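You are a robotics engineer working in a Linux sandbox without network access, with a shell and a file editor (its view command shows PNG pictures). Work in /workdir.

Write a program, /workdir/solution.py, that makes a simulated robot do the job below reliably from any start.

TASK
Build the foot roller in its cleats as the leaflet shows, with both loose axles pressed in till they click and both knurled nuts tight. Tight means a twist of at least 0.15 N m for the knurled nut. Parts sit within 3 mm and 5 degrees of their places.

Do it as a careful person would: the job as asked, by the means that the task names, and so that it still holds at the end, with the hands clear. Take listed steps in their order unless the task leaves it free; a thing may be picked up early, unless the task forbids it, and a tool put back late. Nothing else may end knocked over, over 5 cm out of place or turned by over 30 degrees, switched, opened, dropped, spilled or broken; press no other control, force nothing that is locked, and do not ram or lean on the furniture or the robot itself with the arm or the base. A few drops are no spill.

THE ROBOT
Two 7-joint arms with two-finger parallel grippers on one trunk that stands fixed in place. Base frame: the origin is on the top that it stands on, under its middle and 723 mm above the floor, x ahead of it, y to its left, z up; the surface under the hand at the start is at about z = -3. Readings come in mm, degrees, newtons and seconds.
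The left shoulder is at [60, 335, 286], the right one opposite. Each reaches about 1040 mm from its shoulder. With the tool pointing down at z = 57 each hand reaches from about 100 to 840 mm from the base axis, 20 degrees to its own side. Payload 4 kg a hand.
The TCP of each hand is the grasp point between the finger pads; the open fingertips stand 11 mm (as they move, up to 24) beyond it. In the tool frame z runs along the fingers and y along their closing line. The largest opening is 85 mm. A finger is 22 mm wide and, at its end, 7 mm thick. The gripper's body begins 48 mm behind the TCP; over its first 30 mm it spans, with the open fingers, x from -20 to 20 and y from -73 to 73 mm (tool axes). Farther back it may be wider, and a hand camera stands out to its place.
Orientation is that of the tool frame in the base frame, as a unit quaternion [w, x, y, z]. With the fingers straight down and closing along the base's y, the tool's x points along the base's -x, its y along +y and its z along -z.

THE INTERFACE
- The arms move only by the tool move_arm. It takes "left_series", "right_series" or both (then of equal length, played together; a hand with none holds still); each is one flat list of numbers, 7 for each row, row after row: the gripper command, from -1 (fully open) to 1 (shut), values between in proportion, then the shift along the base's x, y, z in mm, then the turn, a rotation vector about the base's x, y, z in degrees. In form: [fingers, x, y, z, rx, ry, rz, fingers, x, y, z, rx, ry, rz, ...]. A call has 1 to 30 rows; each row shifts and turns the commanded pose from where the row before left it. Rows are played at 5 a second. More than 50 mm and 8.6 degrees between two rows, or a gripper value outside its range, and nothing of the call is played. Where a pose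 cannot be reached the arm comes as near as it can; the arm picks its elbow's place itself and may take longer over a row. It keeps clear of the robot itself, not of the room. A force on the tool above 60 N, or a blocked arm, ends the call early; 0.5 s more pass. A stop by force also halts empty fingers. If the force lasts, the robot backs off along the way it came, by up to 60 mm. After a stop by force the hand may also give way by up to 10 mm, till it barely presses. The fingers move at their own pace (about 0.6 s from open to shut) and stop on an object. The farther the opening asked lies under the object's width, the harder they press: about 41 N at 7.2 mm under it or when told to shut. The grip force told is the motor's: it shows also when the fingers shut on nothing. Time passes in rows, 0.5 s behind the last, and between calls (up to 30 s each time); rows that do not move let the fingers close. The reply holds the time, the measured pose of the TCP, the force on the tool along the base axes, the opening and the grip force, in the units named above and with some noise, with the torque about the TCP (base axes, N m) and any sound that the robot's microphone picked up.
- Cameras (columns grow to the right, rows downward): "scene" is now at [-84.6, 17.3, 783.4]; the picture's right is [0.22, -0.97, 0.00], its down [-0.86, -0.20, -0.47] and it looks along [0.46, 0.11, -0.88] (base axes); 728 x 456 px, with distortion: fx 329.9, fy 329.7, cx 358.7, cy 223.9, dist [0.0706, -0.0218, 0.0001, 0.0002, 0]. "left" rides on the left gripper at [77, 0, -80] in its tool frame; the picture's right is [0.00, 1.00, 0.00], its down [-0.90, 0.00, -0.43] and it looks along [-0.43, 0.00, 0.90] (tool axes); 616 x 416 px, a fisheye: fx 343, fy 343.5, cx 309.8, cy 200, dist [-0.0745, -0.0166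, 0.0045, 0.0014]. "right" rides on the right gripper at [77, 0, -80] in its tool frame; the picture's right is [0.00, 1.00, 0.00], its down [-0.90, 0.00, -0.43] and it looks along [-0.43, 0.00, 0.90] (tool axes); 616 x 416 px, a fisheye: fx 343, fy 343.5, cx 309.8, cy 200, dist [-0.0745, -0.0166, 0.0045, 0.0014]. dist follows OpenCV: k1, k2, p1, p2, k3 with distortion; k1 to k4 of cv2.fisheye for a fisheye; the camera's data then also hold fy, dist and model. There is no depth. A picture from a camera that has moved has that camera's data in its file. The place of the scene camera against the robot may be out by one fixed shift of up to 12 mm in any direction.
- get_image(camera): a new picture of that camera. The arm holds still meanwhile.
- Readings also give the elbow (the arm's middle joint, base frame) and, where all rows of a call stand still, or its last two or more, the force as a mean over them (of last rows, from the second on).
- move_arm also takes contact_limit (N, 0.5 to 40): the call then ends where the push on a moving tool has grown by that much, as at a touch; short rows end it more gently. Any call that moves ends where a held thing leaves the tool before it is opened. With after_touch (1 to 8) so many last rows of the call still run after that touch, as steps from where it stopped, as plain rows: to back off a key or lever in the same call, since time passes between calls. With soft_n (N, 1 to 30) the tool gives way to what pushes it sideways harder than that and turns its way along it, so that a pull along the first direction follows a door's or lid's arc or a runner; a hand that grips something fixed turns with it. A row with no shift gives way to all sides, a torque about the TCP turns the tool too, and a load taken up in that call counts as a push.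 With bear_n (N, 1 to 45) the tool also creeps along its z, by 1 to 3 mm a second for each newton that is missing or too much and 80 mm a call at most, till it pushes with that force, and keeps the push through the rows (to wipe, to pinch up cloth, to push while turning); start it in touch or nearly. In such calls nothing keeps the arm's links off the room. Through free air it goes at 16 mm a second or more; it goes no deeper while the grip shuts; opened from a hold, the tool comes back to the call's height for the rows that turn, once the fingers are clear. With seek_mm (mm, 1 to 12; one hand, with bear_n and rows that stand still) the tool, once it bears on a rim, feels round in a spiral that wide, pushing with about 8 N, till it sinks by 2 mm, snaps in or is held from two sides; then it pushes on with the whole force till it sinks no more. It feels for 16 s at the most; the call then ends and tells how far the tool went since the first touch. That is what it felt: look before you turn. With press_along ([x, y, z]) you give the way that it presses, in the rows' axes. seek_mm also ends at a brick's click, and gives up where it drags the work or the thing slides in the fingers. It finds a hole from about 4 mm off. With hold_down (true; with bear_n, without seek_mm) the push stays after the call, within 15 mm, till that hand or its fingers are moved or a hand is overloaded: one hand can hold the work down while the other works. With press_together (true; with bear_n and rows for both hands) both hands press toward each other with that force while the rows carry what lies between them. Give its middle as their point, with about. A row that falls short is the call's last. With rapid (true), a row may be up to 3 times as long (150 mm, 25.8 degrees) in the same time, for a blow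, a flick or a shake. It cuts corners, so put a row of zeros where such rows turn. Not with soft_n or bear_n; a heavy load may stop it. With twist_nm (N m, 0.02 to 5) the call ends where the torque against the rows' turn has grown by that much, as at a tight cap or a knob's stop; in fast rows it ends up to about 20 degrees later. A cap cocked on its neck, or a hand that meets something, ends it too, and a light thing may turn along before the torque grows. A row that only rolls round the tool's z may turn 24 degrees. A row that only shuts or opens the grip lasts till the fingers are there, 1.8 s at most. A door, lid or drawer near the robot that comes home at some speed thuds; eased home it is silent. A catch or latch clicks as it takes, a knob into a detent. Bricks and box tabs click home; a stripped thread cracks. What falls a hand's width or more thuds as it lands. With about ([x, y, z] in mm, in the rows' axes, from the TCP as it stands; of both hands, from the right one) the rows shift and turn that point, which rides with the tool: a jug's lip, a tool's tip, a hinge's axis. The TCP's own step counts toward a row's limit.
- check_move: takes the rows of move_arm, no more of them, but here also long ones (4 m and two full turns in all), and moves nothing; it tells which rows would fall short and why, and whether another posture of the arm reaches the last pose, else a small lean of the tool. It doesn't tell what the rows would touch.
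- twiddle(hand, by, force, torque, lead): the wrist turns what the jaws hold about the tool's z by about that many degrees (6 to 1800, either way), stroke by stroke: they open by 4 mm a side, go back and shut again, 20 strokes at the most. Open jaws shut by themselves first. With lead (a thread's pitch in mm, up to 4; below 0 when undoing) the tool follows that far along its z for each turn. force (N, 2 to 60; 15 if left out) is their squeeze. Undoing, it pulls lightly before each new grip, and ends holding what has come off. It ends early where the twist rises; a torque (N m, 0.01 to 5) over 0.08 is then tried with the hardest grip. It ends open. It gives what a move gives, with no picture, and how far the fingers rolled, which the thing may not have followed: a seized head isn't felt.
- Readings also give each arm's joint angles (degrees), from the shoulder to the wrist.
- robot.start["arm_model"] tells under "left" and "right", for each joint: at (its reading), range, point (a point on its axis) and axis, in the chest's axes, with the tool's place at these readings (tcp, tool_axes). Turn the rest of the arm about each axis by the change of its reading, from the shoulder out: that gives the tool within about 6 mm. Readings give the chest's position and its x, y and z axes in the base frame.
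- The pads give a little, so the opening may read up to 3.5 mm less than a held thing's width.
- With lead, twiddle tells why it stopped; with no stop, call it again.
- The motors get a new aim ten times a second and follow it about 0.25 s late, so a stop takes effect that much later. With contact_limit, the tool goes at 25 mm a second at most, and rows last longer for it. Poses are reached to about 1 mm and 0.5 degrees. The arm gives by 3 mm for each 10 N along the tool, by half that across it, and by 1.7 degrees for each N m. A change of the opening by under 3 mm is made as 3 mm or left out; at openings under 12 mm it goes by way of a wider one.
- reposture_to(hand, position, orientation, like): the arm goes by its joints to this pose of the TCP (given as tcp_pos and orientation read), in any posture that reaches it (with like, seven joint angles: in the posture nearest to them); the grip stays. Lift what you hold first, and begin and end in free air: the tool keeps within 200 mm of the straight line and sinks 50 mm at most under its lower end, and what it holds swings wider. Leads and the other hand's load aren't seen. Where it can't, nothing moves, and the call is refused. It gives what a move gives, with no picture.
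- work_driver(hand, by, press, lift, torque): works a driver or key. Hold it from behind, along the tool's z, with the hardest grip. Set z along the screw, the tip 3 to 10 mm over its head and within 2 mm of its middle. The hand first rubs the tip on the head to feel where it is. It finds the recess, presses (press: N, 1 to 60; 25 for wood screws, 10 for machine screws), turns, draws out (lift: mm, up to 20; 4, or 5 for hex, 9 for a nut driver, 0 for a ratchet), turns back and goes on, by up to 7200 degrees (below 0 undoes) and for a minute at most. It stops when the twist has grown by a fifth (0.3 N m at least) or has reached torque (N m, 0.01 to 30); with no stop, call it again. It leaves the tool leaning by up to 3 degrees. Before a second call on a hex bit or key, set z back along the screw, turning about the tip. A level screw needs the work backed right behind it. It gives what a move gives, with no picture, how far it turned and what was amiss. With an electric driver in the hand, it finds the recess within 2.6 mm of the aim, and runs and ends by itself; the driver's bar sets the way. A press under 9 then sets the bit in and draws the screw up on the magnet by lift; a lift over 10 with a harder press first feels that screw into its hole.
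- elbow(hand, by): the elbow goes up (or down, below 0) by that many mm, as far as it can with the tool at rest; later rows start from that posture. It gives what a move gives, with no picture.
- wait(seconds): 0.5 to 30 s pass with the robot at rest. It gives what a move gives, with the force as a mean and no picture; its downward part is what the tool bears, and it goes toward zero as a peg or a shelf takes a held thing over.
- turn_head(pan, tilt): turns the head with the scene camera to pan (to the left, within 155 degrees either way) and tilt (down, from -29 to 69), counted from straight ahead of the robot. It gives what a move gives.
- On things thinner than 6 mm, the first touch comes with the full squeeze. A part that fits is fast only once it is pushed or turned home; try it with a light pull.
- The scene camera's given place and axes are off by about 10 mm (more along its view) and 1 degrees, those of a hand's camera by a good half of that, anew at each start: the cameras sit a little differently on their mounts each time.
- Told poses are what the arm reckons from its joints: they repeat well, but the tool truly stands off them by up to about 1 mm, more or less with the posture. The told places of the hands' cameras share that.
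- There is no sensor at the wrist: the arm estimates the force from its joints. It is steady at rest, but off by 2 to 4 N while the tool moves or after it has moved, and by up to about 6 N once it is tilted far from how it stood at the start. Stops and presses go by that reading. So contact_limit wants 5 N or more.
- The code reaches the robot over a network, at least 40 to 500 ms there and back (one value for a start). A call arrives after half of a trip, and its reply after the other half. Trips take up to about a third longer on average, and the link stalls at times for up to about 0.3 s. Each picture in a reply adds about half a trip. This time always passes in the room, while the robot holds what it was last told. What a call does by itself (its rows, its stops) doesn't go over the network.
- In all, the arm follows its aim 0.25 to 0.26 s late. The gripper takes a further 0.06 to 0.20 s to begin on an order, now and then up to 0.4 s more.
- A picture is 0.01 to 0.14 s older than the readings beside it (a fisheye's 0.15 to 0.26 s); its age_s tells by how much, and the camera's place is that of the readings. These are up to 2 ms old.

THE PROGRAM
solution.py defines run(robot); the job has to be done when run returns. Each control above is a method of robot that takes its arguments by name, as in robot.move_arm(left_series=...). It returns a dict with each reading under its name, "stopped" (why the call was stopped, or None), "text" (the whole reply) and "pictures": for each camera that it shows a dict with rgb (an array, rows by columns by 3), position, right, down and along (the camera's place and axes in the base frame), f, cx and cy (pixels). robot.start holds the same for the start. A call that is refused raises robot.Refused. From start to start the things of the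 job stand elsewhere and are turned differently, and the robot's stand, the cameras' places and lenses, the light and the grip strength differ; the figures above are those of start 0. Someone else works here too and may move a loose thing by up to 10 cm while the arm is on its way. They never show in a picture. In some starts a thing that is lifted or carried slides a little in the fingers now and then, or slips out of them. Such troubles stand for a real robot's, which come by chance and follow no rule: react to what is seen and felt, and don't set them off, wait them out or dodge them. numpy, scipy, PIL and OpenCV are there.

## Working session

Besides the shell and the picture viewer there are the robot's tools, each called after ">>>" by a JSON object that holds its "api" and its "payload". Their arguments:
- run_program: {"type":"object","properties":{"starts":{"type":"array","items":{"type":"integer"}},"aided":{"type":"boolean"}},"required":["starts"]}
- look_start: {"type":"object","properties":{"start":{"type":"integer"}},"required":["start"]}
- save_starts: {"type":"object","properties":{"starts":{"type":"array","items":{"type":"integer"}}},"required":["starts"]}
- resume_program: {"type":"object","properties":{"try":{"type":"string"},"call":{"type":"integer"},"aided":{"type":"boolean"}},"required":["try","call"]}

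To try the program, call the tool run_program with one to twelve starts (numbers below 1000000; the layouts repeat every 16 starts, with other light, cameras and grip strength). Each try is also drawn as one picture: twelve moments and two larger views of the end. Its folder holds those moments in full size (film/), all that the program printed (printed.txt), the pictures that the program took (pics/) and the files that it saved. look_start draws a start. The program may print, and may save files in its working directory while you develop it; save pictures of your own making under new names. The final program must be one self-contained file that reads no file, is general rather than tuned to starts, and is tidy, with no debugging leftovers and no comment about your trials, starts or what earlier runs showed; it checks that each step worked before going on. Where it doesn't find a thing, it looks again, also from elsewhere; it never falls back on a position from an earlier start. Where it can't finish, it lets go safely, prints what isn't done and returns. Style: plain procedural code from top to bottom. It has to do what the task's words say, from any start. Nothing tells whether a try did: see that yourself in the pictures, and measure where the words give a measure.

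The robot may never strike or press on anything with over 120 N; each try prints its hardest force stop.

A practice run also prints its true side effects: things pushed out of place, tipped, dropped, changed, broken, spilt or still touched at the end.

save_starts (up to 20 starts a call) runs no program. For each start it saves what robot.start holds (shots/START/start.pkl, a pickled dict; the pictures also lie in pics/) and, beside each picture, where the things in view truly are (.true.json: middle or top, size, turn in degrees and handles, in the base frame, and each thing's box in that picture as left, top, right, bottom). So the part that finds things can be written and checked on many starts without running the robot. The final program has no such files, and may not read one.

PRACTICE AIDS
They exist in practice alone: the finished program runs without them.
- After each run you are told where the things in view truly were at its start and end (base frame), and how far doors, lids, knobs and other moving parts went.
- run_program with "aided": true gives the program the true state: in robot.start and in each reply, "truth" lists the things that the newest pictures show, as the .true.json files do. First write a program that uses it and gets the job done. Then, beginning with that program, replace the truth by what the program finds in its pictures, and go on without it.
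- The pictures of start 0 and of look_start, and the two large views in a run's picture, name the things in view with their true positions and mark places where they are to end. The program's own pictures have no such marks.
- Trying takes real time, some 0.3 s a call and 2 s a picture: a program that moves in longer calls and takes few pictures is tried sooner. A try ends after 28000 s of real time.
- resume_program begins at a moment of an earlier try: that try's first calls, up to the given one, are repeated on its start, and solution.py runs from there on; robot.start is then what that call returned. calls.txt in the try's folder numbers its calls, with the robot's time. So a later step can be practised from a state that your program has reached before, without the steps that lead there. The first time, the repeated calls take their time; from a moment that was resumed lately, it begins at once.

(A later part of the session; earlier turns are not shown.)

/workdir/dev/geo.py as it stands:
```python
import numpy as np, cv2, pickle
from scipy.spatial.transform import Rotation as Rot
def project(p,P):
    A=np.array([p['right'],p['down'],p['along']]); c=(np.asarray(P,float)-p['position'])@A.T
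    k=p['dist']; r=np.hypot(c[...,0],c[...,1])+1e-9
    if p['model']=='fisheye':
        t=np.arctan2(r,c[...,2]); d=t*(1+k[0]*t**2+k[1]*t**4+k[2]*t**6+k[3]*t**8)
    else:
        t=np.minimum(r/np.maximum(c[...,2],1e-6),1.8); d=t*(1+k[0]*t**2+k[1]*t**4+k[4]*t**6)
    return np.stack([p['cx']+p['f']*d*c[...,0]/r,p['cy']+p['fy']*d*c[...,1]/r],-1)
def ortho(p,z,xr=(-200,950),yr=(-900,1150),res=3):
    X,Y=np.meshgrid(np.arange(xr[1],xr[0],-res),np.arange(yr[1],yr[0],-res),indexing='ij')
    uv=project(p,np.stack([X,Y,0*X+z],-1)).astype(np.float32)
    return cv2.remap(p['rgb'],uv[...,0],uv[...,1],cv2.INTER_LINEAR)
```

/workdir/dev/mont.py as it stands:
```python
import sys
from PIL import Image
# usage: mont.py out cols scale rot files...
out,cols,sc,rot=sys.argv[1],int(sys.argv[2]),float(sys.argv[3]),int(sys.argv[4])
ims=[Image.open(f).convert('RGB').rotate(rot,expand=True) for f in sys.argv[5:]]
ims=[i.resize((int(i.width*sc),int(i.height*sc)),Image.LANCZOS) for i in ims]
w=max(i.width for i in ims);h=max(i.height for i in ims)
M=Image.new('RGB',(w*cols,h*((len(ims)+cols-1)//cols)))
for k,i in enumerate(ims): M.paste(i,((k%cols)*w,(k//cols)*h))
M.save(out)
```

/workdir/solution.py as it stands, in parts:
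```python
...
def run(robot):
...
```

>>> {"api": "run_program", "payload": {"starts": [14]}}

```text
start 14: the program ran to its end; ended at 76 s after 52 calls; force stops 0; side effects: none; picture: runs/003_start14/film.png
truly, at the start (base frame, mm): fluted roller middle [498.0, 266.0, 27.0], turned -122.0 degrees; fluted roller middle [368.0, 327.0, 27.0], turned -80.0 degrees; fluted roller middle [243.0, 413.0, 20.0], turned 136.0 degrees; fluted roller middle [507.0, 373.0, 27.0], turned 58.0 degrees; fluted roller middle [364.0, 206.0, 27.0], turned 116.0 degrees; fluted roller middle [386.0, 386.0, 27.0], turned 50.0 degrees; fluted roller middle [449.0, 338.0, 27.0], turned -94.0 degrees; fluted roller middle [442.0, 188.0, 27.0], turned 15.0 degrees; grooved roller middle [224.0, -246.0, 31.0], turned -13.0 degrees; grooved roller middle [200.0, -93.0, 31.0], turned 85.0 degrees; grooved roller middle [204.0, -374.0, 31.0], turned -156.0 degrees; grooved roller middle [369.0, -421.0, 31.0], turned 90.0 degrees; grooved roller middle [386.0, -165.0, 31.0], turned -97.0 degrees; grooved roller middle [411.0, -503.0, 17.0], turned -1.0 degrees; drilled cheek middle [340.0, 116.0, 21.0], turned -4.0 degrees; wooden axle middle [456.0, -264.0, 82.0], turned -94.0 degrees
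truly, at the end (base frame, mm): fluted roller middle [498.0, 266.0, 27.0], turned -122.0 degrees; fluted roller middle [368.0, 327.0, 27.0], turned -80.0 degrees; fluted roller middle [243.0, 413.0, 20.0], turned 136.0 degrees; fluted roller middle [507.0, 373.0, 27.0], turned 58.0 degrees; fluted roller middle [364.0, 206.0, 27.0], turned 116.0 degrees; fluted roller middle [386.0, 386.0, 27.0], turned 50.0 degrees; fluted roller middle [449.0, 338.0, 27.0], turned -94.0 degrees; fluted roller middle [442.0, 188.0, 27.0], turned 15.0 degrees; grooved roller middle [224.0, -246.0, 31.0], turned -13.0 degrees; grooved roller middle [200.0, -93.0, 31.0], turned 85.0 degrees; grooved roller middle [204.0, -374.0, 31.0], turned -156.0 degrees; grooved roller middle [369.0, -421.0, 31.0], turned 90.0 degrees; grooved roller middle [386.0, -165.0, 31.0], turned -97.0 degrees; grooved roller middle [411.0, -503.0, 17.0], turned -1.0 degrees; drilled cheek middle [340.0, 116.0, 21.0], turned -4.0 degrees; wooden axle middle [456.0, -264.0, 82.0], turned -94.0 degrees
 [299.7, -100.8, 249.9] None [] 0.78 45.7 [30.4, 0.2, 3.4, 121.7, -23.0, 51.0, -103.6] [0.9, -1.1, 0.7]
  wait [299.8, -100.6, 250.3] [0.124, -0.696, 0.697, 0.122] [0.9, -1.1, 0.8] 85.2
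  wait [299.8, -100.6, 250.3] [0.124, -0.696, 0.697, 0.122] [0.8, -1.1, 0.8] 85.2
go right [ 330 -100  250] -> [329.8, -99.7, 249.4] None [] 0.54 48.6 [28.9, 3.9, 4.6, 117.8, -23.6, 52.3, -100.7] [0.4, -2.1, 0.1]
  wait [329.9, -100.0, 249.8] [0.124, -0.696, 0.697, 0.122] [0.2, -1.9, -0.1] 85.2
  wait [329.9, -100.0, 249.8] [0.124, -0.696, 0.697, 0.122] [0.2, -1.8, 0.0] 85.2
rep left [330 200 300] -> [330.3, 199.8, 299.9] None 1.81 2.8 [ 26.   0.   0. 108.   0.  72. -26.] [7.0, 0.7, -18.6, 107.3, 0.3, 72.0, -25.7]
rep right [330 -20 260] -> [330.0, -20.1, 260.4] None 2.78 4.5 [  6.  21.   0. 136. -85.  65. -26.] [6.2, 20.6, 0.3, 136.2, -84.8, 65.1, -25.7]
  wait [329.9, -20.1, 260.3] [-0.379, 0.597, -0.595, -0.381] [1.5, -1.3, -0.1] 85.2
snap r3 0.64 ['stopped', 'text', 'taken', 'pictures']
go left [330 200 300] -> [329.9, 199.8, 299.8] None [] 0.89 60.7 [6.9, 0.7, -18.6, 107.4, 0.2, 72.0, -25.6] [0.9, -0.4, 0.8]
  wait [329.9, 199.8, 299.8] [0.0, 1.0, 0.0, -0.001] [0.8, -0.4, 0.7] 34.1
snap r4 0.67 ['stopped', 'text', 'taken', 'pictures']
rep left [330 200 300] -> [329.5, 200.2, 299.8] None 3.21 5.4 [ 26.   0.   0. 108.   0.  72.  64.] [6.6, 0.4, -18.8, 107.7, 0.1, 71.7, 64.4]
  wait [329.5, 200.2, 299.8] [0.0, 0.708, -0.706, 0.002] [-0.3, -0.7, 0.8] 34.1
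snap r5 0.63 ['stopped', 'text', 'taken', 'pictures']
go left [330 200 300] -> [330.4, 200.0, 299.6] None [] 0.85 69.8 [6.6, 0.5, -18.8, 107.6, 0.1, 71.7, 64.3] [-0.4, 0.2, 1.1]
  wait [330.4, 200.0, 299.6] [-0.001, 0.708, -0.706, 0.002] [-0.4, 0.2, 1.0] 85.2
snap r6 0.63 ['stopped', 'text', 'taken', 'pictures']
go left [330 200 300] -> [330.3, 200.1, 300.8] None [] 0.74 72.1 [6.6, 0.4, -18.8, 107.4, 0.1, 71.9, 64.3] [0.1, -0.2, 0.9]
  wait [330.3, 200.1, 300.7] [-0.001, 0.708, -0.706, 0.002] [0.0, -0.2, 1.0] 51.1
snap r7 0.79 ['stopped', 'text', 'taken', 'pictures']
snap l7 0.6 ['stopped', 'text', 'taken', 'pictures']
go left [330 200 300] -> [329.5, 199.7, 299.6] None [] 0.89 74.6 [6.7, 0.4, -18.8, 107.6, 0.1, 71.7, 64.2] [-0.1, -0.2, 0.1]
  wait [329.5, 199.8, 299.5] [-0.001, 0.708, -0.706, 0.002] [-0.2, -0.3, 0.1] 0.0
snap r8 0.64 ['stopped', 'text', 'taken', 'pictures']
snap l8 0.6 ['stopped', 'text', 'taken', 'pictures']
{'stopped': None, 'text': 'every row is in reach', 'every row is in reach': '', 'pictures': {}}
```

```bash
cd /workdir; R=runs/003_start14; grep -v -e '^snap' -e '^right_' -e '^left_' -e ^chest $R/printed.txt | head -26;  python3 dev/mont.py v/a.png 2 0.6 0 $R/head*.png; python3 dev/mont.py v/b.png 3 0.9 180 $R/r{3,4,5,6,8}.png $R/l0.png
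```

```text
(array([443.2874442 , 145.09763387, 295.37473239]), array([[-9.99993082e-01, -3.23132917e-03, -1.84235268e-03],
       [-3.22970584e-03,  9.99994394e-01, -8.83413429e-04],
       [ 1.84519695e-03, -8.77457060e-04, -9.99997913e-01]])) [435.5, 146.3, 297.7]
(array([ 486.51372548, -266.69685771,  285.38489268]), array([[-9.99998910e-01,  1.47301561e-03, -1.04933738e-04],
       [ 1.47278257e-03,  9.99996523e-01,  2.18732181e-03],
       [ 1.08155332e-04,  2.18716488e-03, -9.99997602e-01]])) [473.7, -266.6, 291.8]
rep left [380 420 330] -> [379.4, 419.8, 330.1] None 4.3 21.5 [-16.   3.   0.  99.   0.  78.  16.] [-15.4, 3.3, 0.3, 98.9, 0.2, 77.8, 16.0]
clock: 21.5
head pan, tilt: [10.0, 60.1]
  wait [380.1, 419.8, 329.8] [0.001, 1.0, 0.0, 0.0] [0.8, -0.7, 0.3] 85.2
  wait [380.0, 419.9, 329.9] [0.001, 1.0, 0.0, 0.001] [0.9, -0.7, 0.3] 85.2
  wait [380.0, 419.9, 329.9] [0.001, 1.0, 0.0, 0.001] [0.9, -0.7, 0.2] 85.2
rep right [ 380 -150  330] -> [379.7, -150.2, 329.9] None 5.54 9.4 [ 29.   8.   0.  93.  -0.  78. -29.] [28.3, 8.2, -1.0, 93.3, 0.3, 78.7, -29.6]
  wait [379.8, -150.2, 329.8] [0.002, 1.0, -0.002, -0.001] [0.0, -1.5, -0.2] 85.2
  wait [379.8, -150.2, 329.8] [0.002, 1.0, -0.002, -0.001] [0.0, -1.5, -0.2] 85.2
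rep right [ 330 -100  300] -> [330.1, -100.3, 299.5] None 0.91 1.6 [ 29.  18.   0.  90. -13.  88. -37.] [28.1, 18.2, -1.6, 89.5, -12.1, 88.1, -37.4]
  wait [330.2, -100.1, 300.4] [-0.015, 0.981, -0.084, -0.174] [1.5, -1.7, 0.0] 85.2
rep right [ 300 -100  300] -> [300.1, -99.8, 300.0] None 2.63 4.5 [  27.   -3.    0.  115.  -20.   61. -108.] [30.8, -3.2, 3.4, 114.7, -20.1, 60.5, -108.7]
  wait [300.2, -99.8, 300.0] [0.124, -0.696, 0.697, 0.122] [1.0, -0.6, 0.9] 85.2
go right [ 300 -100  250] -> [299.7, -100.8, 249.9] None [] 0.78 45.7 [30.4, 0.2, 3.4, 121.7, -23.0, 51.0, -103.6] [0.9, -1.1, 0.7]
  wait [299.8, -100.6, 250.3] [0.124, -0.696, 0.697, 0.122] [0.9, -1.1, 0.8] 85.2
  wait [299.8, -100.6, 250.3] [0.124, -0.696, 0.697, 0.122] [0.8, -1.1, 0.8] 85.2
go right [ 330 -100  250] -> [329.8, -99.7, 249.4] None [] 0.54 48.6 [28.9, 3.9, 4.6, 117.8, -23.6, 52.3, -100.7] [0.4, -2.1, 0.1]
  wait [329.9, -100.0, 249.8] [0.124, -0.696, 0.697, 0.122] [0.2, -1.9, -0.1] 85.2
  wait [329.9, -100.0, 249.8] [0.124, -0.696, 0.697, 0.122] [0.2, -1.8, 0.0] 85.2
rep left [330 200 300] -> [330.3, 199.8, 299.9] None 1.81 2.8 [ 26.   0.   0. 108.   0.  72. -26.] [7.0, 0.7, -18.6, 107.3, 0.3, 72.0, -25.7]
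```

View /workdir/v/a.png

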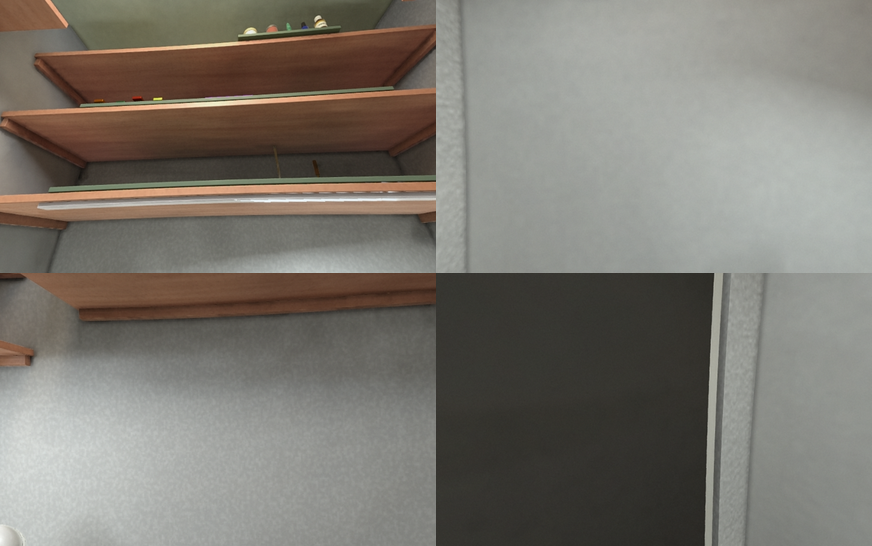

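View /workdir/v/b.png

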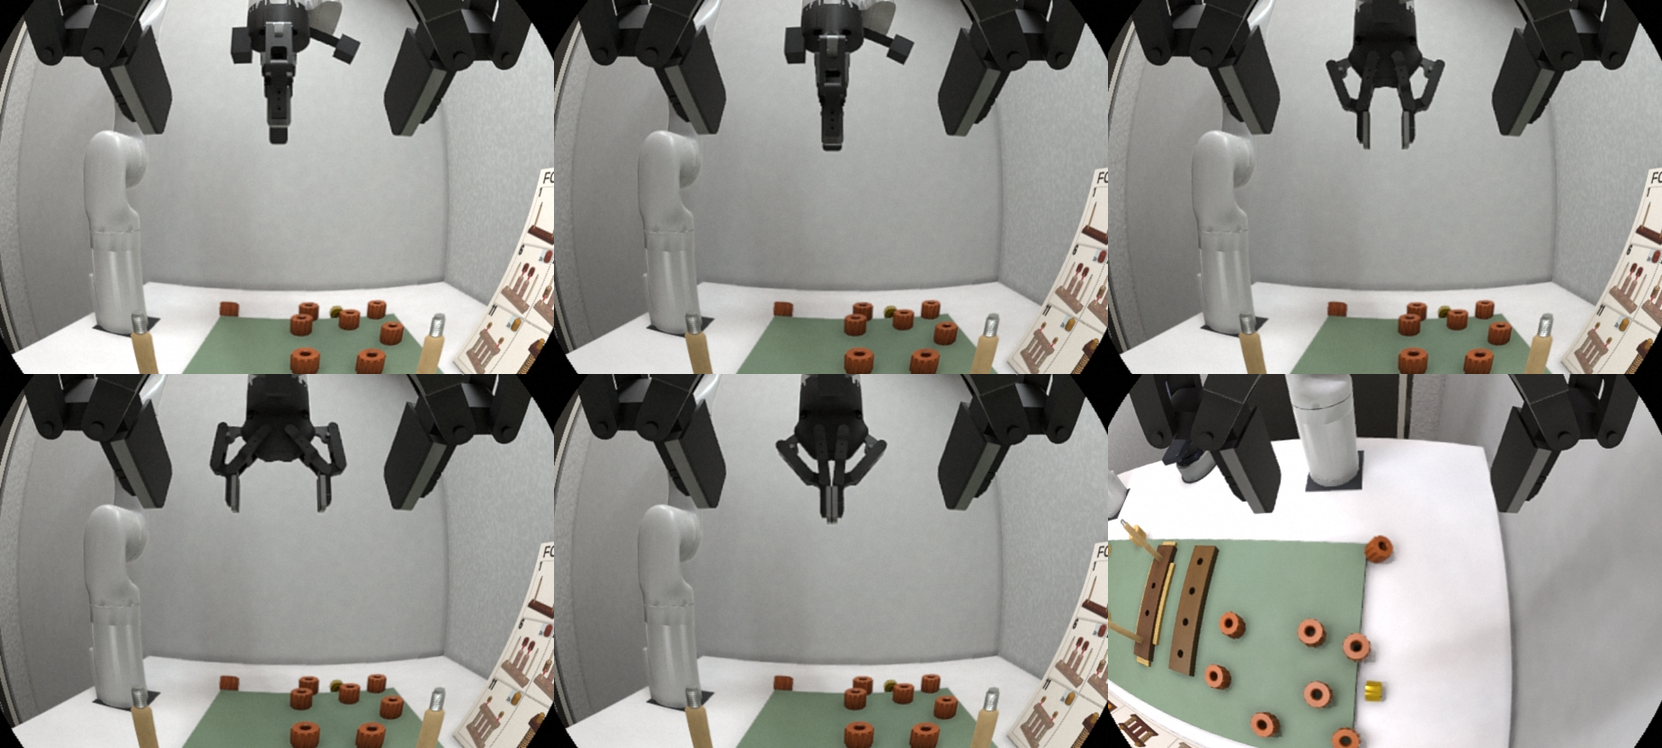

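```bash
cd /workdir; cat >> dev/geo.py <<'E'
def rays(p,uv):
    uv=np.asarray(uv,float); x=(uv[...,0]-p['cx'])/p['f']; y=(uv[...,1]-p['cy'])/p['fy']; d=np.hypot(x,y)+1e-9; k=p['dist']
    T=np.linspace(0,1.5,600)
    if p['model']=='fisheye': t=np.interp(d,T*(1+k[0]*T**2+k[1]*T**4+k[2]*T**6+k[3]*T**8),T)
    else: t=np.arctan(np.interp(d,T*(1+k[0]*T**2+k[1]*T**4+k[4]*T**6),T))
    c=np.stack([np.sin(t)*x/d,np.sin(t)*y/d,np.cos(t)],-1)
    return c@np.array([p['right'],p['down'],p['along']])
def hit(p,uv,n,c):
    r=rays(p,uv); n=np.array(n,float); return p['position']+r*((c-p['position']@n)/(r@n))[...,None]
def plane_img(p,o,a,b,ar,br,res):
    B,A=np.meshgrid(np.arange(br[0],br[1],res),np.arange(ar[0],ar[1],res),indexing='ij')
    uv=project(p,np.array(o)+A[...,None]*np.array(a)+B[...,None]*np.array(b)).astype(np.float32)
    return cv2.remap(p['rgb'],uv[...,0],uv[...,1],cv2.INTER_CUBIC)
E
cat > /tmp/o.py <<'E'
import sys; sys.path.insert(0,'dev')
from geo import *
np.set_printoptions(precision=0,suppress=True)
R='runs/003_start14/'
d=pickle.load(open('shots/14/start.pkl','rb')); p=d['pictures']['scene']
c=hit(p,[[152,127],[561,120],[39,421],[689,405]],[0,0,1],0); print('table',c)
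print('mat',hit(p,[[203,181],[510,176],[183,289],[540,284]],[0,0,1],13))
print('leaf foot',hit(p,[[281,173],[422,172]],[0,0,1],0))
n=np.cross(c[1]-c[0],[0,0,1]); n/=np.linalg.norm(n); nl=np.cross(c[2]-c[0],[0,0,1]); nl/=np.linalg.norm(nl); nr=np.cross(c[3]-c[1],[0,0,1]); nr/=np.linalg.norm(nr)
h=pickle.load(open(R+'head0.pkl','rb'))[0]
b=hit(h,np.array([[70,221],[218,218],[420,213]])/0.6,n,n@c[0]); print('shelf back lower edge',b)
print('shelf 2 front at left wall',hit(h,np.array([[3,116],[36,57]])/0.6,nl,nl@c[0]))
print('lamp lower edge if x=470',hit(h,np.array([[218,204],[218,193]])/0.6,[1,0,0],470))
h=pickle.load(open(R+'head2.pkl','rb'))[0]
print('side shelf',hit(h,np.array([[80,321],[430,302],[33,363]])/0.6-[0,456],nr,nr@c[1]))
ims=[]
for nm in ('r4','r5','r6','r8'):
    p,r,_=pickle.load(open(R+nm+'.pkl','rb'))
    im=plane_img(p,r['left_tcp_pos'],[1,0,0],[0,0,-1],(-100,120),(-160,40),0.5); im=(255*(im/255.)**0.6).astype(np.uint8)
    for k in range(0,440,40): cv2.line(im,(k,0),(k,400),(255,0,0) if k==200 else (0,160,255),1); cv2.line(im,(0,k),(440,k),(255,0,0) if k==320 else (0,160,255),1)
    ims.append(im)
cv2.imwrite('v/a.png',np.vstack([np.hstack(ims[:2]),np.hstack(ims[2:])])[:,:,::-1])
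E
python3 /tmp/o.py
```

```text
table [[ 778.  577.    0.]
 [ 720. -700.    0.]
 [ -10.  603.    0.]
 [ -70. -653.    0.]]
mat [[ 546.  386.   13.]
 [ 504. -473.   13.]
 [ 231.  381.   13.]
 [ 185. -448.   13.]]
leaf foot [[ 572.  175.    0.]
 [ 548. -234.    0.]]
shelf back lower edge [[ 777.  539. 1051.]
 [ 752.   -9. 1051.]
 [ 720. -709. 1074.]]
shelf 2 front at left wall [[ 430.  589. 1285.]
 [ 426.  589. 1515.]]
lamp lower edge if x=470 [[ 470.   -6. 1050.]
 [ 470.   -7. 1076.]]
side shelf [[ 192. -669. 1125.]
 [-655. -619. 1144.]
 [ 316. -676. 1016.]]
```

View /workdir/v/a.png

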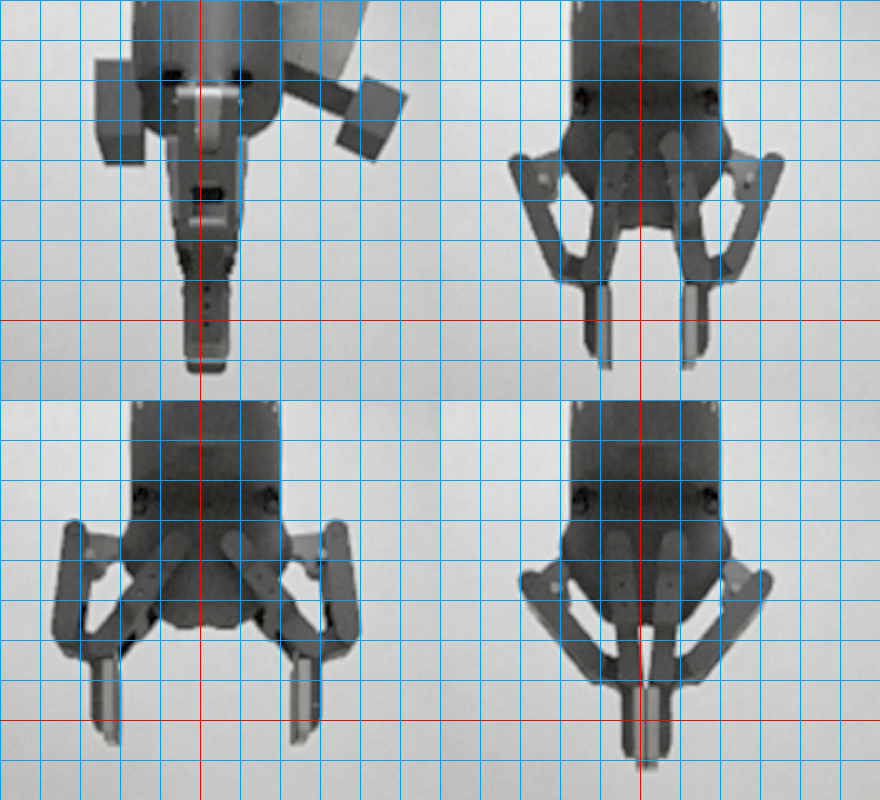

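```bash
cd /workdir; cat > /tmp/o.py <<'E'
import sys; sys.path.insert(0,'dev')
from geo import *
ims=[]
for s,c in ((8,'right'),(7,'right'),(11,'left'),(14,'left')):
    p=pickle.load(open(f'shots/{s}/start.pkl','rb'))['pictures'][c]
    a=cv2.GaussianBlur(p['rgb'].astype(np.float32),(0,0),0.8)+8
    W=np.log(a[...,0]/a[...,2]); W-=np.median(W[a.sum(2)>150])
    ims.append(np.hstack([p['rgb'][:,:,::-1],cv2.applyColorMap(np.clip((W+0.2)*255/1.0,0,255).astype(np.uint8),cv2.COLORMAP_TURBO)])[:300])
cv2.imwrite('v/a.png',np.vstack(ims))
E
python3 /tmp/o.py
```

```text
(no output)
```

View /workdir/v/a.png

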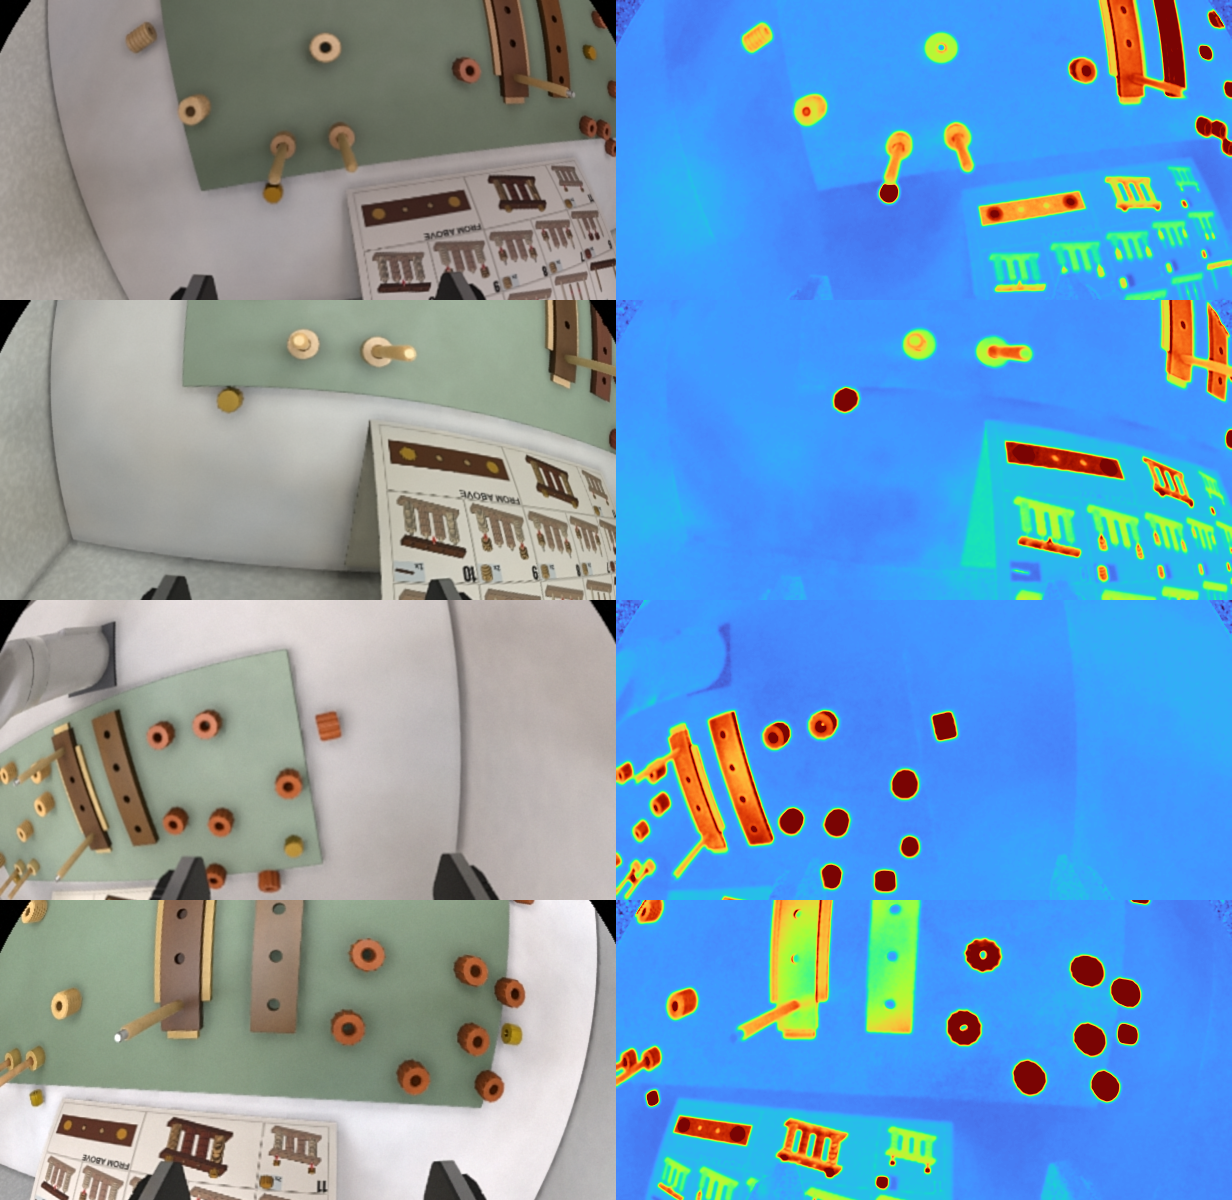

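>>> {"api": "save_starts", "payload": {"starts": [20,21,22,23,24,25,26,27,28,29,30,31,32,33,34,35,36,37,38,39]}}

```text
shots/20: start.pkl, pics/000_scene.true.json, pics/000_right.true.json, pics/000_left.true.json
shots/21: start.pkl, pics/000_scene.true.json, pics/000_right.true.json, pics/000_left.true.json
shots/22: start.pkl, pics/000_scene.true.json, pics/000_right.true.json, pics/000_left.true.json
shots/23: start.pkl, pics/000_scene.true.json, pics/000_right.true.json, pics/000_left.true.json
shots/24: start.pkl, pics/000_scene.true.json, pics/000_right.true.json, pics/000_left.true.json
shots/25: start.pkl, pics/000_scene.true.json, pics/000_right.true.json, pics/000_left.true.json
shots/26: start.pkl, pics/000_scene.true.json, pics/000_right.true.json, pics/000_left.true.json
shots/27: start.pkl, pics/000_scene.true.json, pics/000_right.true.json, pics/000_left.true.json
shots/28: start.pkl, pics/000_scene.true.json, pics/000_right.true.json, pics/000_left.true.json
shots/29: start.pkl, pics/000_scene.true.json, pics/000_right.true.json, pics/000_left.true.json
shots/30: start.pkl, pics/000_scene.true.json, pics/000_right.true.json, pics/000_left.true.json
shots/31: start.pkl, pics/000_scene.true.json, pics/000_right.true.json, pics/000_left.true.json
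shots/32: start.pkl, pics/000_scene.true.json, pics/000_right.true.json, pics/000_left.true.json
shots/33: start.pkl, pics/000_scene.true.json, pics/000_right.true.json, pics/000_left.true.json
shots/34: start.pkl, pics/000_scene.true.json, pics/000_right.true.json, pics/000_left.true.json
shots/35: start.pkl, pics/000_scene.true.json, pics/000_right.true.json, pics/000_left.true.json
shots/36: start.pkl, pics/000_scene.true.json, pics/000_right.true.json, pics/000_left.true.json
shots/37: start.pkl, pics/000_scene.true.json, pics/000_right.true.json, pics/000_left.true.json
shots/38: start.pkl, pics/000_scene.true.json, pics/000_right.true.json, pics/000_left.true.json
shots/39: start.pkl, pics/000_scene.true.json, pics/000_right.true.json, pics/000_left.true.json
```

>>> {"api": "save_starts", "payload": {"starts": [40,41,42,43,44,45,46,47,48,49,50,51,52,53,54,55,56,57,58,59]}}

```text
shots/40: start.pkl, pics/000_scene.true.json, pics/000_right.true.json, pics/000_left.true.json
shots/41: start.pkl, pics/000_scene.true.json, pics/000_right.true.json, pics/000_left.true.json
shots/42: start.pkl, pics/000_scene.true.json, pics/000_right.true.json, pics/000_left.true.json
shots/43: start.pkl, pics/000_scene.true.json, pics/000_right.true.json, pics/000_left.true.json
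shots/44: start.pkl, pics/000_scene.true.json, pics/000_right.true.json, pics/000_left.true.json
shots/45: start.pkl, pics/000_scene.true.json, pics/000_right.true.json, pics/000_left.true.json
shots/46: start.pkl, pics/000_scene.true.json, pics/000_right.true.json, pics/000_left.true.json
shots/47: start.pkl, pics/000_scene.true.json, pics/000_right.true.json, pics/000_left.true.json
shots/48: start.pkl, pics/000_scene.true.json, pics/000_right.true.json, pics/000_left.true.json
shots/49: start.pkl, pics/000_scene.true.json, pics/000_right.true.json, pics/000_left.true.json
shots/50: start.pkl, pics/000_scene.true.json, pics/000_right.true.json, pics/000_left.true.json
shots/51: start.pkl, pics/000_scene.true.json, pics/000_right.true.json, pics/000_left.true.json
shots/52: start.pkl, pics/000_scene.true.json, pics/000_right.true.json, pics/000_left.true.json
shots/53: start.pkl, pics/000_scene.true.json, pics/000_right.true.json, pics/000_left.true.json
shots/54: start.pkl, pics/000_scene.true.json, pics/000_right.true.json, pics/000_left.true.json
shots/55: start.pkl, pics/000_scene.true.json, pics/000_right.true.json, pics/000_left.true.json
shots/56: start.pkl, pics/000_scene.true.json, pics/000_right.true.json, pics/000_left.true.json
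shots/57: start.pkl, pics/000_scene.true.json, pics/000_right.true.json, pics/000_left.true.json
shots/58: start.pkl, pics/000_scene.true.json, pics/000_right.true.json, pics/000_left.true.json
shots/59: start.pkl, pics/000_scene.true.json, pics/000_right.true.json, pics/000_left.true.json
```

```bash
cd /workdir; mkdir -p src; cat > src/10_head.py <<'E'
"""Builds the foot roller in its cleats, in the order of the leaflet.

Lengths are in mm and angles in degrees, in the base frame unless told otherwise.
"""
from types import SimpleNamespace as Record

import cv2
import numpy as np
from scipy import ndimage
from scipy.optimize import least_squares
from scipy.spatial.transform import Rotation

UP = np.array([0.0, 0.0, 1.0])

# The robot.
SIDE = {"left": 1, "right": -1}
OTHER = {"left": "right", "right": "left"}
UPPER_ARM, FOREARM, HAND = 420.8, 314.3, 309.5
FULL_OPENING = 85.2
PALM = 47.0  # how far the gripper's body begins behind the TCP
CAMERA_PLACE = np.array([77.0, 0.0, -80.0])  # in the tool frame

# What the program has found out so far; run() fills it.
job = Record()


class Trouble(Exception):
    """A step did not work."""


# ------------------------------------------------------------------ geometry

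def unit(v):
    v = np.asarray(v, float)
    return v / np.maximum(np.linalg.norm(v, axis=-1, keepdims=True), 1e-12)


def length(v):
    return np.linalg.norm(v, axis=-1)


def wrap(angle, period=360.0):
    return (angle + period / 2) % period - period / 2


def heading(v):
    return np.degrees(np.arctan2(v[1], v[0]))


def angle_between(a, b):
    return np.degrees(np.arccos(np.clip(unit(a) @ unit(b), -1, 1)))


def about_z(angle):
    c, s = np.cos(np.radians(angle)), np.sin(np.radians(angle))
    return np.array([[c, -s, 0], [s, c, 0], [0, 0, 1]])


def about_y(angle):
    c, s = np.cos(np.radians(angle)), np.sin(np.radians(angle))
    return np.array([[c, 0, s], [0, 1, 0], [-s, 0, c]])


def turn_matrix(vector):
    return Rotation.from_rotvec(vector, degrees=True).as_matrix()


def turn_vector(matrix):
    return Rotation.from_matrix(matrix).as_rotvec(degrees=True)


def tool_axes(yaw, pitch=0.0):
    """Fingers down, then pitched about the closing line; pitch above 0 raises the camera."""
    return about_z(yaw) @ about_y(180 - pitch)


def across(axis):
    """Two unit vectors square to the axis and to each other."""
    first = unit(np.cross(axis, np.eye(3)[np.argmin(np.abs(axis))]))
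    return first, np.cross(axis, first)


def ring(axis, count):
    """Unit vectors spread evenly round the axis."""
    first, second = across(axis)
    angles = np.arange(count) * 2 * np.pi / count
    return np.outer(np.cos(angles), first) + np.outer(np.sin(angles), second)


def grid(xs, ys, z=0.0):
    x, y = np.meshgrid(xs, ys, indexing="ij")
    return np.stack([x, y, np.full(x.shape, float(z))], axis=-1)


def from_frame(frame, points):
    return frame.centre + np.asarray(points, float) @ frame.axes.T


def to_frame(frame, points):
    return (np.asarray(points, float) - frame.centre) @ frame.axes


E
cat > src/20_pictures.py <<'E'
# ------------------------------------------------------------------ pictures

def lens_radius(lens, angle):
    """How far from the picture's middle, in focal lengths, a ray at this angle lands."""
    k = lens["dist"]
    if lens["model"] == "fisheye":
        t = np.minimum(angle, 1.5)
        return t * (1 + k[0] * t**2 + k[1] * t**4 + k[2] * t**6 + k[3] * t**8)
    t = np.tan(np.minimum(angle, 1.05))
    return t * (1 + k[0] * t**2 + k[1] * t**4 + k[4] * t**6)


def project(view, points):
    c = to_frame(view, points)
    off = np.hypot(c[..., 0], c[..., 1]) + 1e-9
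    lens = view.lens
    gain = lens_radius(lens, np.arctan2(off, c[..., 2])) / off
    return np.stack([lens["cx"] + lens["f"] * gain * c[..., 0],
                     lens["cy"] + lens["fy"] * gain * c[..., 1]], axis=-1)


def rays(view, pixels):
    lens = view.lens
    flat = (np.asarray(pixels, float) - [lens["cx"], lens["cy"]]) / [lens["f"], lens["fy"]]
    table = np.linspace(0, 1.5, 1000)
    angle = np.interp(length(flat), lens_radius(lens, table), table)[..., None]
    return np.concatenate([unit(flat) * np.sin(angle), np.cos(angle)], axis=-1) @ view.axes.T


def on_level(view, pixels, z):
    """Where the rays of these pixels meet the level z."""
    ray = rays(view, pixels)
    return view.centre + ray * ((z - view.centre[2]) / ray[..., 2])[..., None]


def sample(image, pixels):
    """The image's values between its pixels; 0 outside it."""
    return ndimage.map_coordinates(image, [pixels[..., 1], pixels[..., 0]], order=1)


def make_view(picture):
    """A picture with its camera's pose and the measures of colour that the rest works on.

    Mat and table have about the same ratio of red to blue, in light and in shade; wood and
    brass have a far higher one. "warmth" is the logarithm of that ratio against the ground's,
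    "tint" the red in excess of it, which blends evenly across a blurred edge.
    """
    rgb = cv2.GaussianBlur(picture["rgb"].astype(np.float32), (0, 0), 0.7) + 8
    red, green, blue = cv2.split(rgb)
    ratio = np.log(red / blue)
    counts, edges = np.histogram(ratio[green > 0.6 * np.median(green)], 100, (-1, 1))
    ground = edges[np.argmax(ndimage.gaussian_filter1d(counts.astype(float), 3))] + 0.01
    axes = np.array([picture["right"], picture["down"], picture["along"]], float).T
    return Record(centre=np.array(picture["position"], float),
                  axes=Rotation.from_matrix(axes).as_matrix(),
                  lens={k: picture[k] for k in ("f", "fy", "cx", "cy", "dist", "model")},
                  red=red, green=green, warmth=ratio - np.float32(ground),
                  tint=red - blue * np.float32(np.exp(ground)),
                  greenness=np.log(green) - np.log(red * blue) / 2)


def largest_patch(mask):
    labels, count = ndimage.label(mask)
    if count == 0:
        return mask
    return labels == 1 + np.argmax(np.bincount(labels.ravel())[1:])


E
cat > src/40_mat.py <<'E'
# ------------------------------------------------------------------ the mat and the cleats

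def find_mat(view):
    """The green mat as a rectangle: x away from the robot, y along its length."""
    cells = grid(np.arange(90, 760, 3.0), np.arange(-750, 900, 3.0), 10)
    pixels = project(view, cells)
    bright = sample(view.green, pixels)
    lit = (bright > 0.4 * np.median(bright)) & (sample(view.warmth, pixels) < 0.25)
    green = ndimage.median_filter(sample(view.greenness, pixels), 5)
    low, high = np.percentile(green[lit], [45, 92])
    mask = largest_patch(ndimage.binary_opening(lit & (green > (low + high) / 2), iterations=3))
    if high - low < 0.06 or mask.sum() < 1000:
        return None
    centre, (width, depth), angle = cv2.minAreaRect(cells[mask][:, :2].astype(np.float32))
    if width < depth:
        width, depth, angle = depth, width, angle + 90
    if not (740 < width < 930 and 260 < depth < 390):
        return None
    yaw = wrap(angle + 90, 180)
    return Record(centre=np.array([*centre, 10.0]), axes=about_z(yaw), yaw=yaw,
                  half=np.array([depth, width]) / 2)


def find_cleats(view, mat):
    """The middle of the dark cheek that has a pale cleat along either side."""
    cells = from_frame(mat, grid(np.arange(-200, 200, 2.0), np.arange(-420, 420, 2.0), 14))
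    pixels = project(view, cells)
    warm = np.clip(sample(view.warmth, pixels) / 0.3, 0, 1)
    green = sample(view.green, pixels)
    pale = np.clip(green / np.median(green), 0, 1.3)
    cheek = ndimage.uniform_filter(warm, (112, 15))
    middle = ndimage.uniform_filter(pale, (64, 15))
    strip = ndimage.maximum_filter(ndimage.uniform_filter(warm * pale, (64, 3)), (1, 4))
    score = cheek**4 * (np.minimum(np.roll(strip, 14, 1), np.roll(strip, -14, 1)) - middle)
    row, column = np.unravel_index(np.argmax(score), score.shape)
    if score[row, column] < 0.04:
        return None
    along = largest_patch(ndimage.uniform_filter(warm, (3, 19))[:, column] > 0.65)
    return cells[along, column].mean(axis=0)


E
cat > /tmp/o.py <<'E'
import pickle,json
exec(open('src/10_head.py').read()+open('src/20_pictures.py').read()+open('src/40_mat.py').read().replace("    if score[row, column] <","    job.sc=score[row,column]\n    if score[row, column] <"))
np.set_printoptions(precision=0,suppress=True)
for s in sorted(range(60),key=lambda s:s%16):
    v=make_view(pickle.load(open(f'shots/{s}/start.pkl','rb'))['pictures']['scene'])
    m=find_mat(v)
    if m is None: print(s,'none'); continue
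    c=find_cleats(v,m)
    T=json.load(open(f'shots/{s}/pics/000_scene.true.json'))['things']; a=[t for t in T if t['name'][0]=='w']
    print(s%16,s,m.centre[:2],m.half*2,round(m.yaw,1),a and a[0]['yaw']+90,'cleats',None if c is None else (c[:2],to_frame(m,c)[:2]),round(job.sc,2),'axle',a and to_frame(m,a[0]['centre'])[:2],a and a[0]['size'][2])
E
python3 /tmp/o.py | sed 's/array//g; s/\. / /g; s/\.\]/]/g; s/  */ /g'
```

```text
0 none
16 none
32 none
48 none
1 none
17 none
33 none
1 49 [302 33] [325 868] -0.7 -1.0 cleats (([273., 80]), ([-30., 46])) 0.55 axle [ 110 -232] 137.0
2 none
18 none
34 none
50 none
3 none
19 none
35 none
51 none
4 none
20 none
36 none
52 none
5 none
21 none
37 none
53 none
6 none
22 none
38 none
54 none
7 none
23 none
39 none
7 55 [328 35] [322 837] -3.5 -4.0 cleats (([303., 83]), ([-28., 46])) 0.48 axle [ 81 -226] 131.0
8 none
24 none
40 none
56 none
9 none
25 none
41 none
57 none
10 none
26 none
42 none
58 none
11 none
27 none
43 none
59 none
12 none
28 none
44 none
13 none
29 none
45 none
14 none
30 none
46 none
15 none
31 none
47 none
```

```bash
cd /workdir; cat > /tmp/o2.py <<'E'
import pickle,json
exec(open('src/10_head.py').read()+open('src/20_pictures.py').read()+open('src/40_mat.py').read().replace("    if high - low <","    job.d=(green,lit,mask,low,high)\n    if high - low <"))
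ims=[]
for s in (0,1,11,8):
    v=make_view(pickle.load(open(f'shots/{s}/start.pkl','rb'))['pictures']['scene']); m=find_mat(v); g,l,k,lo,hi=job.d; print(lo,hi,k.sum())
    ims.append(np.hstack([np.clip((g-lo+0.1)*600,0,255),l*100+k*150]))
cv2.imwrite('v/a.png',np.vstack(ims).astype(np.uint8))
E
python3 /tmp/o2.py
```

```text
-0.010199884418398142 0.1117667615413666 14550
-0.024212906137108803 0.09786521881818772 15178
0.06161296367645264 0.17823973298072815 14228
0.003627919172868134 0.11736071109771729 12123
```

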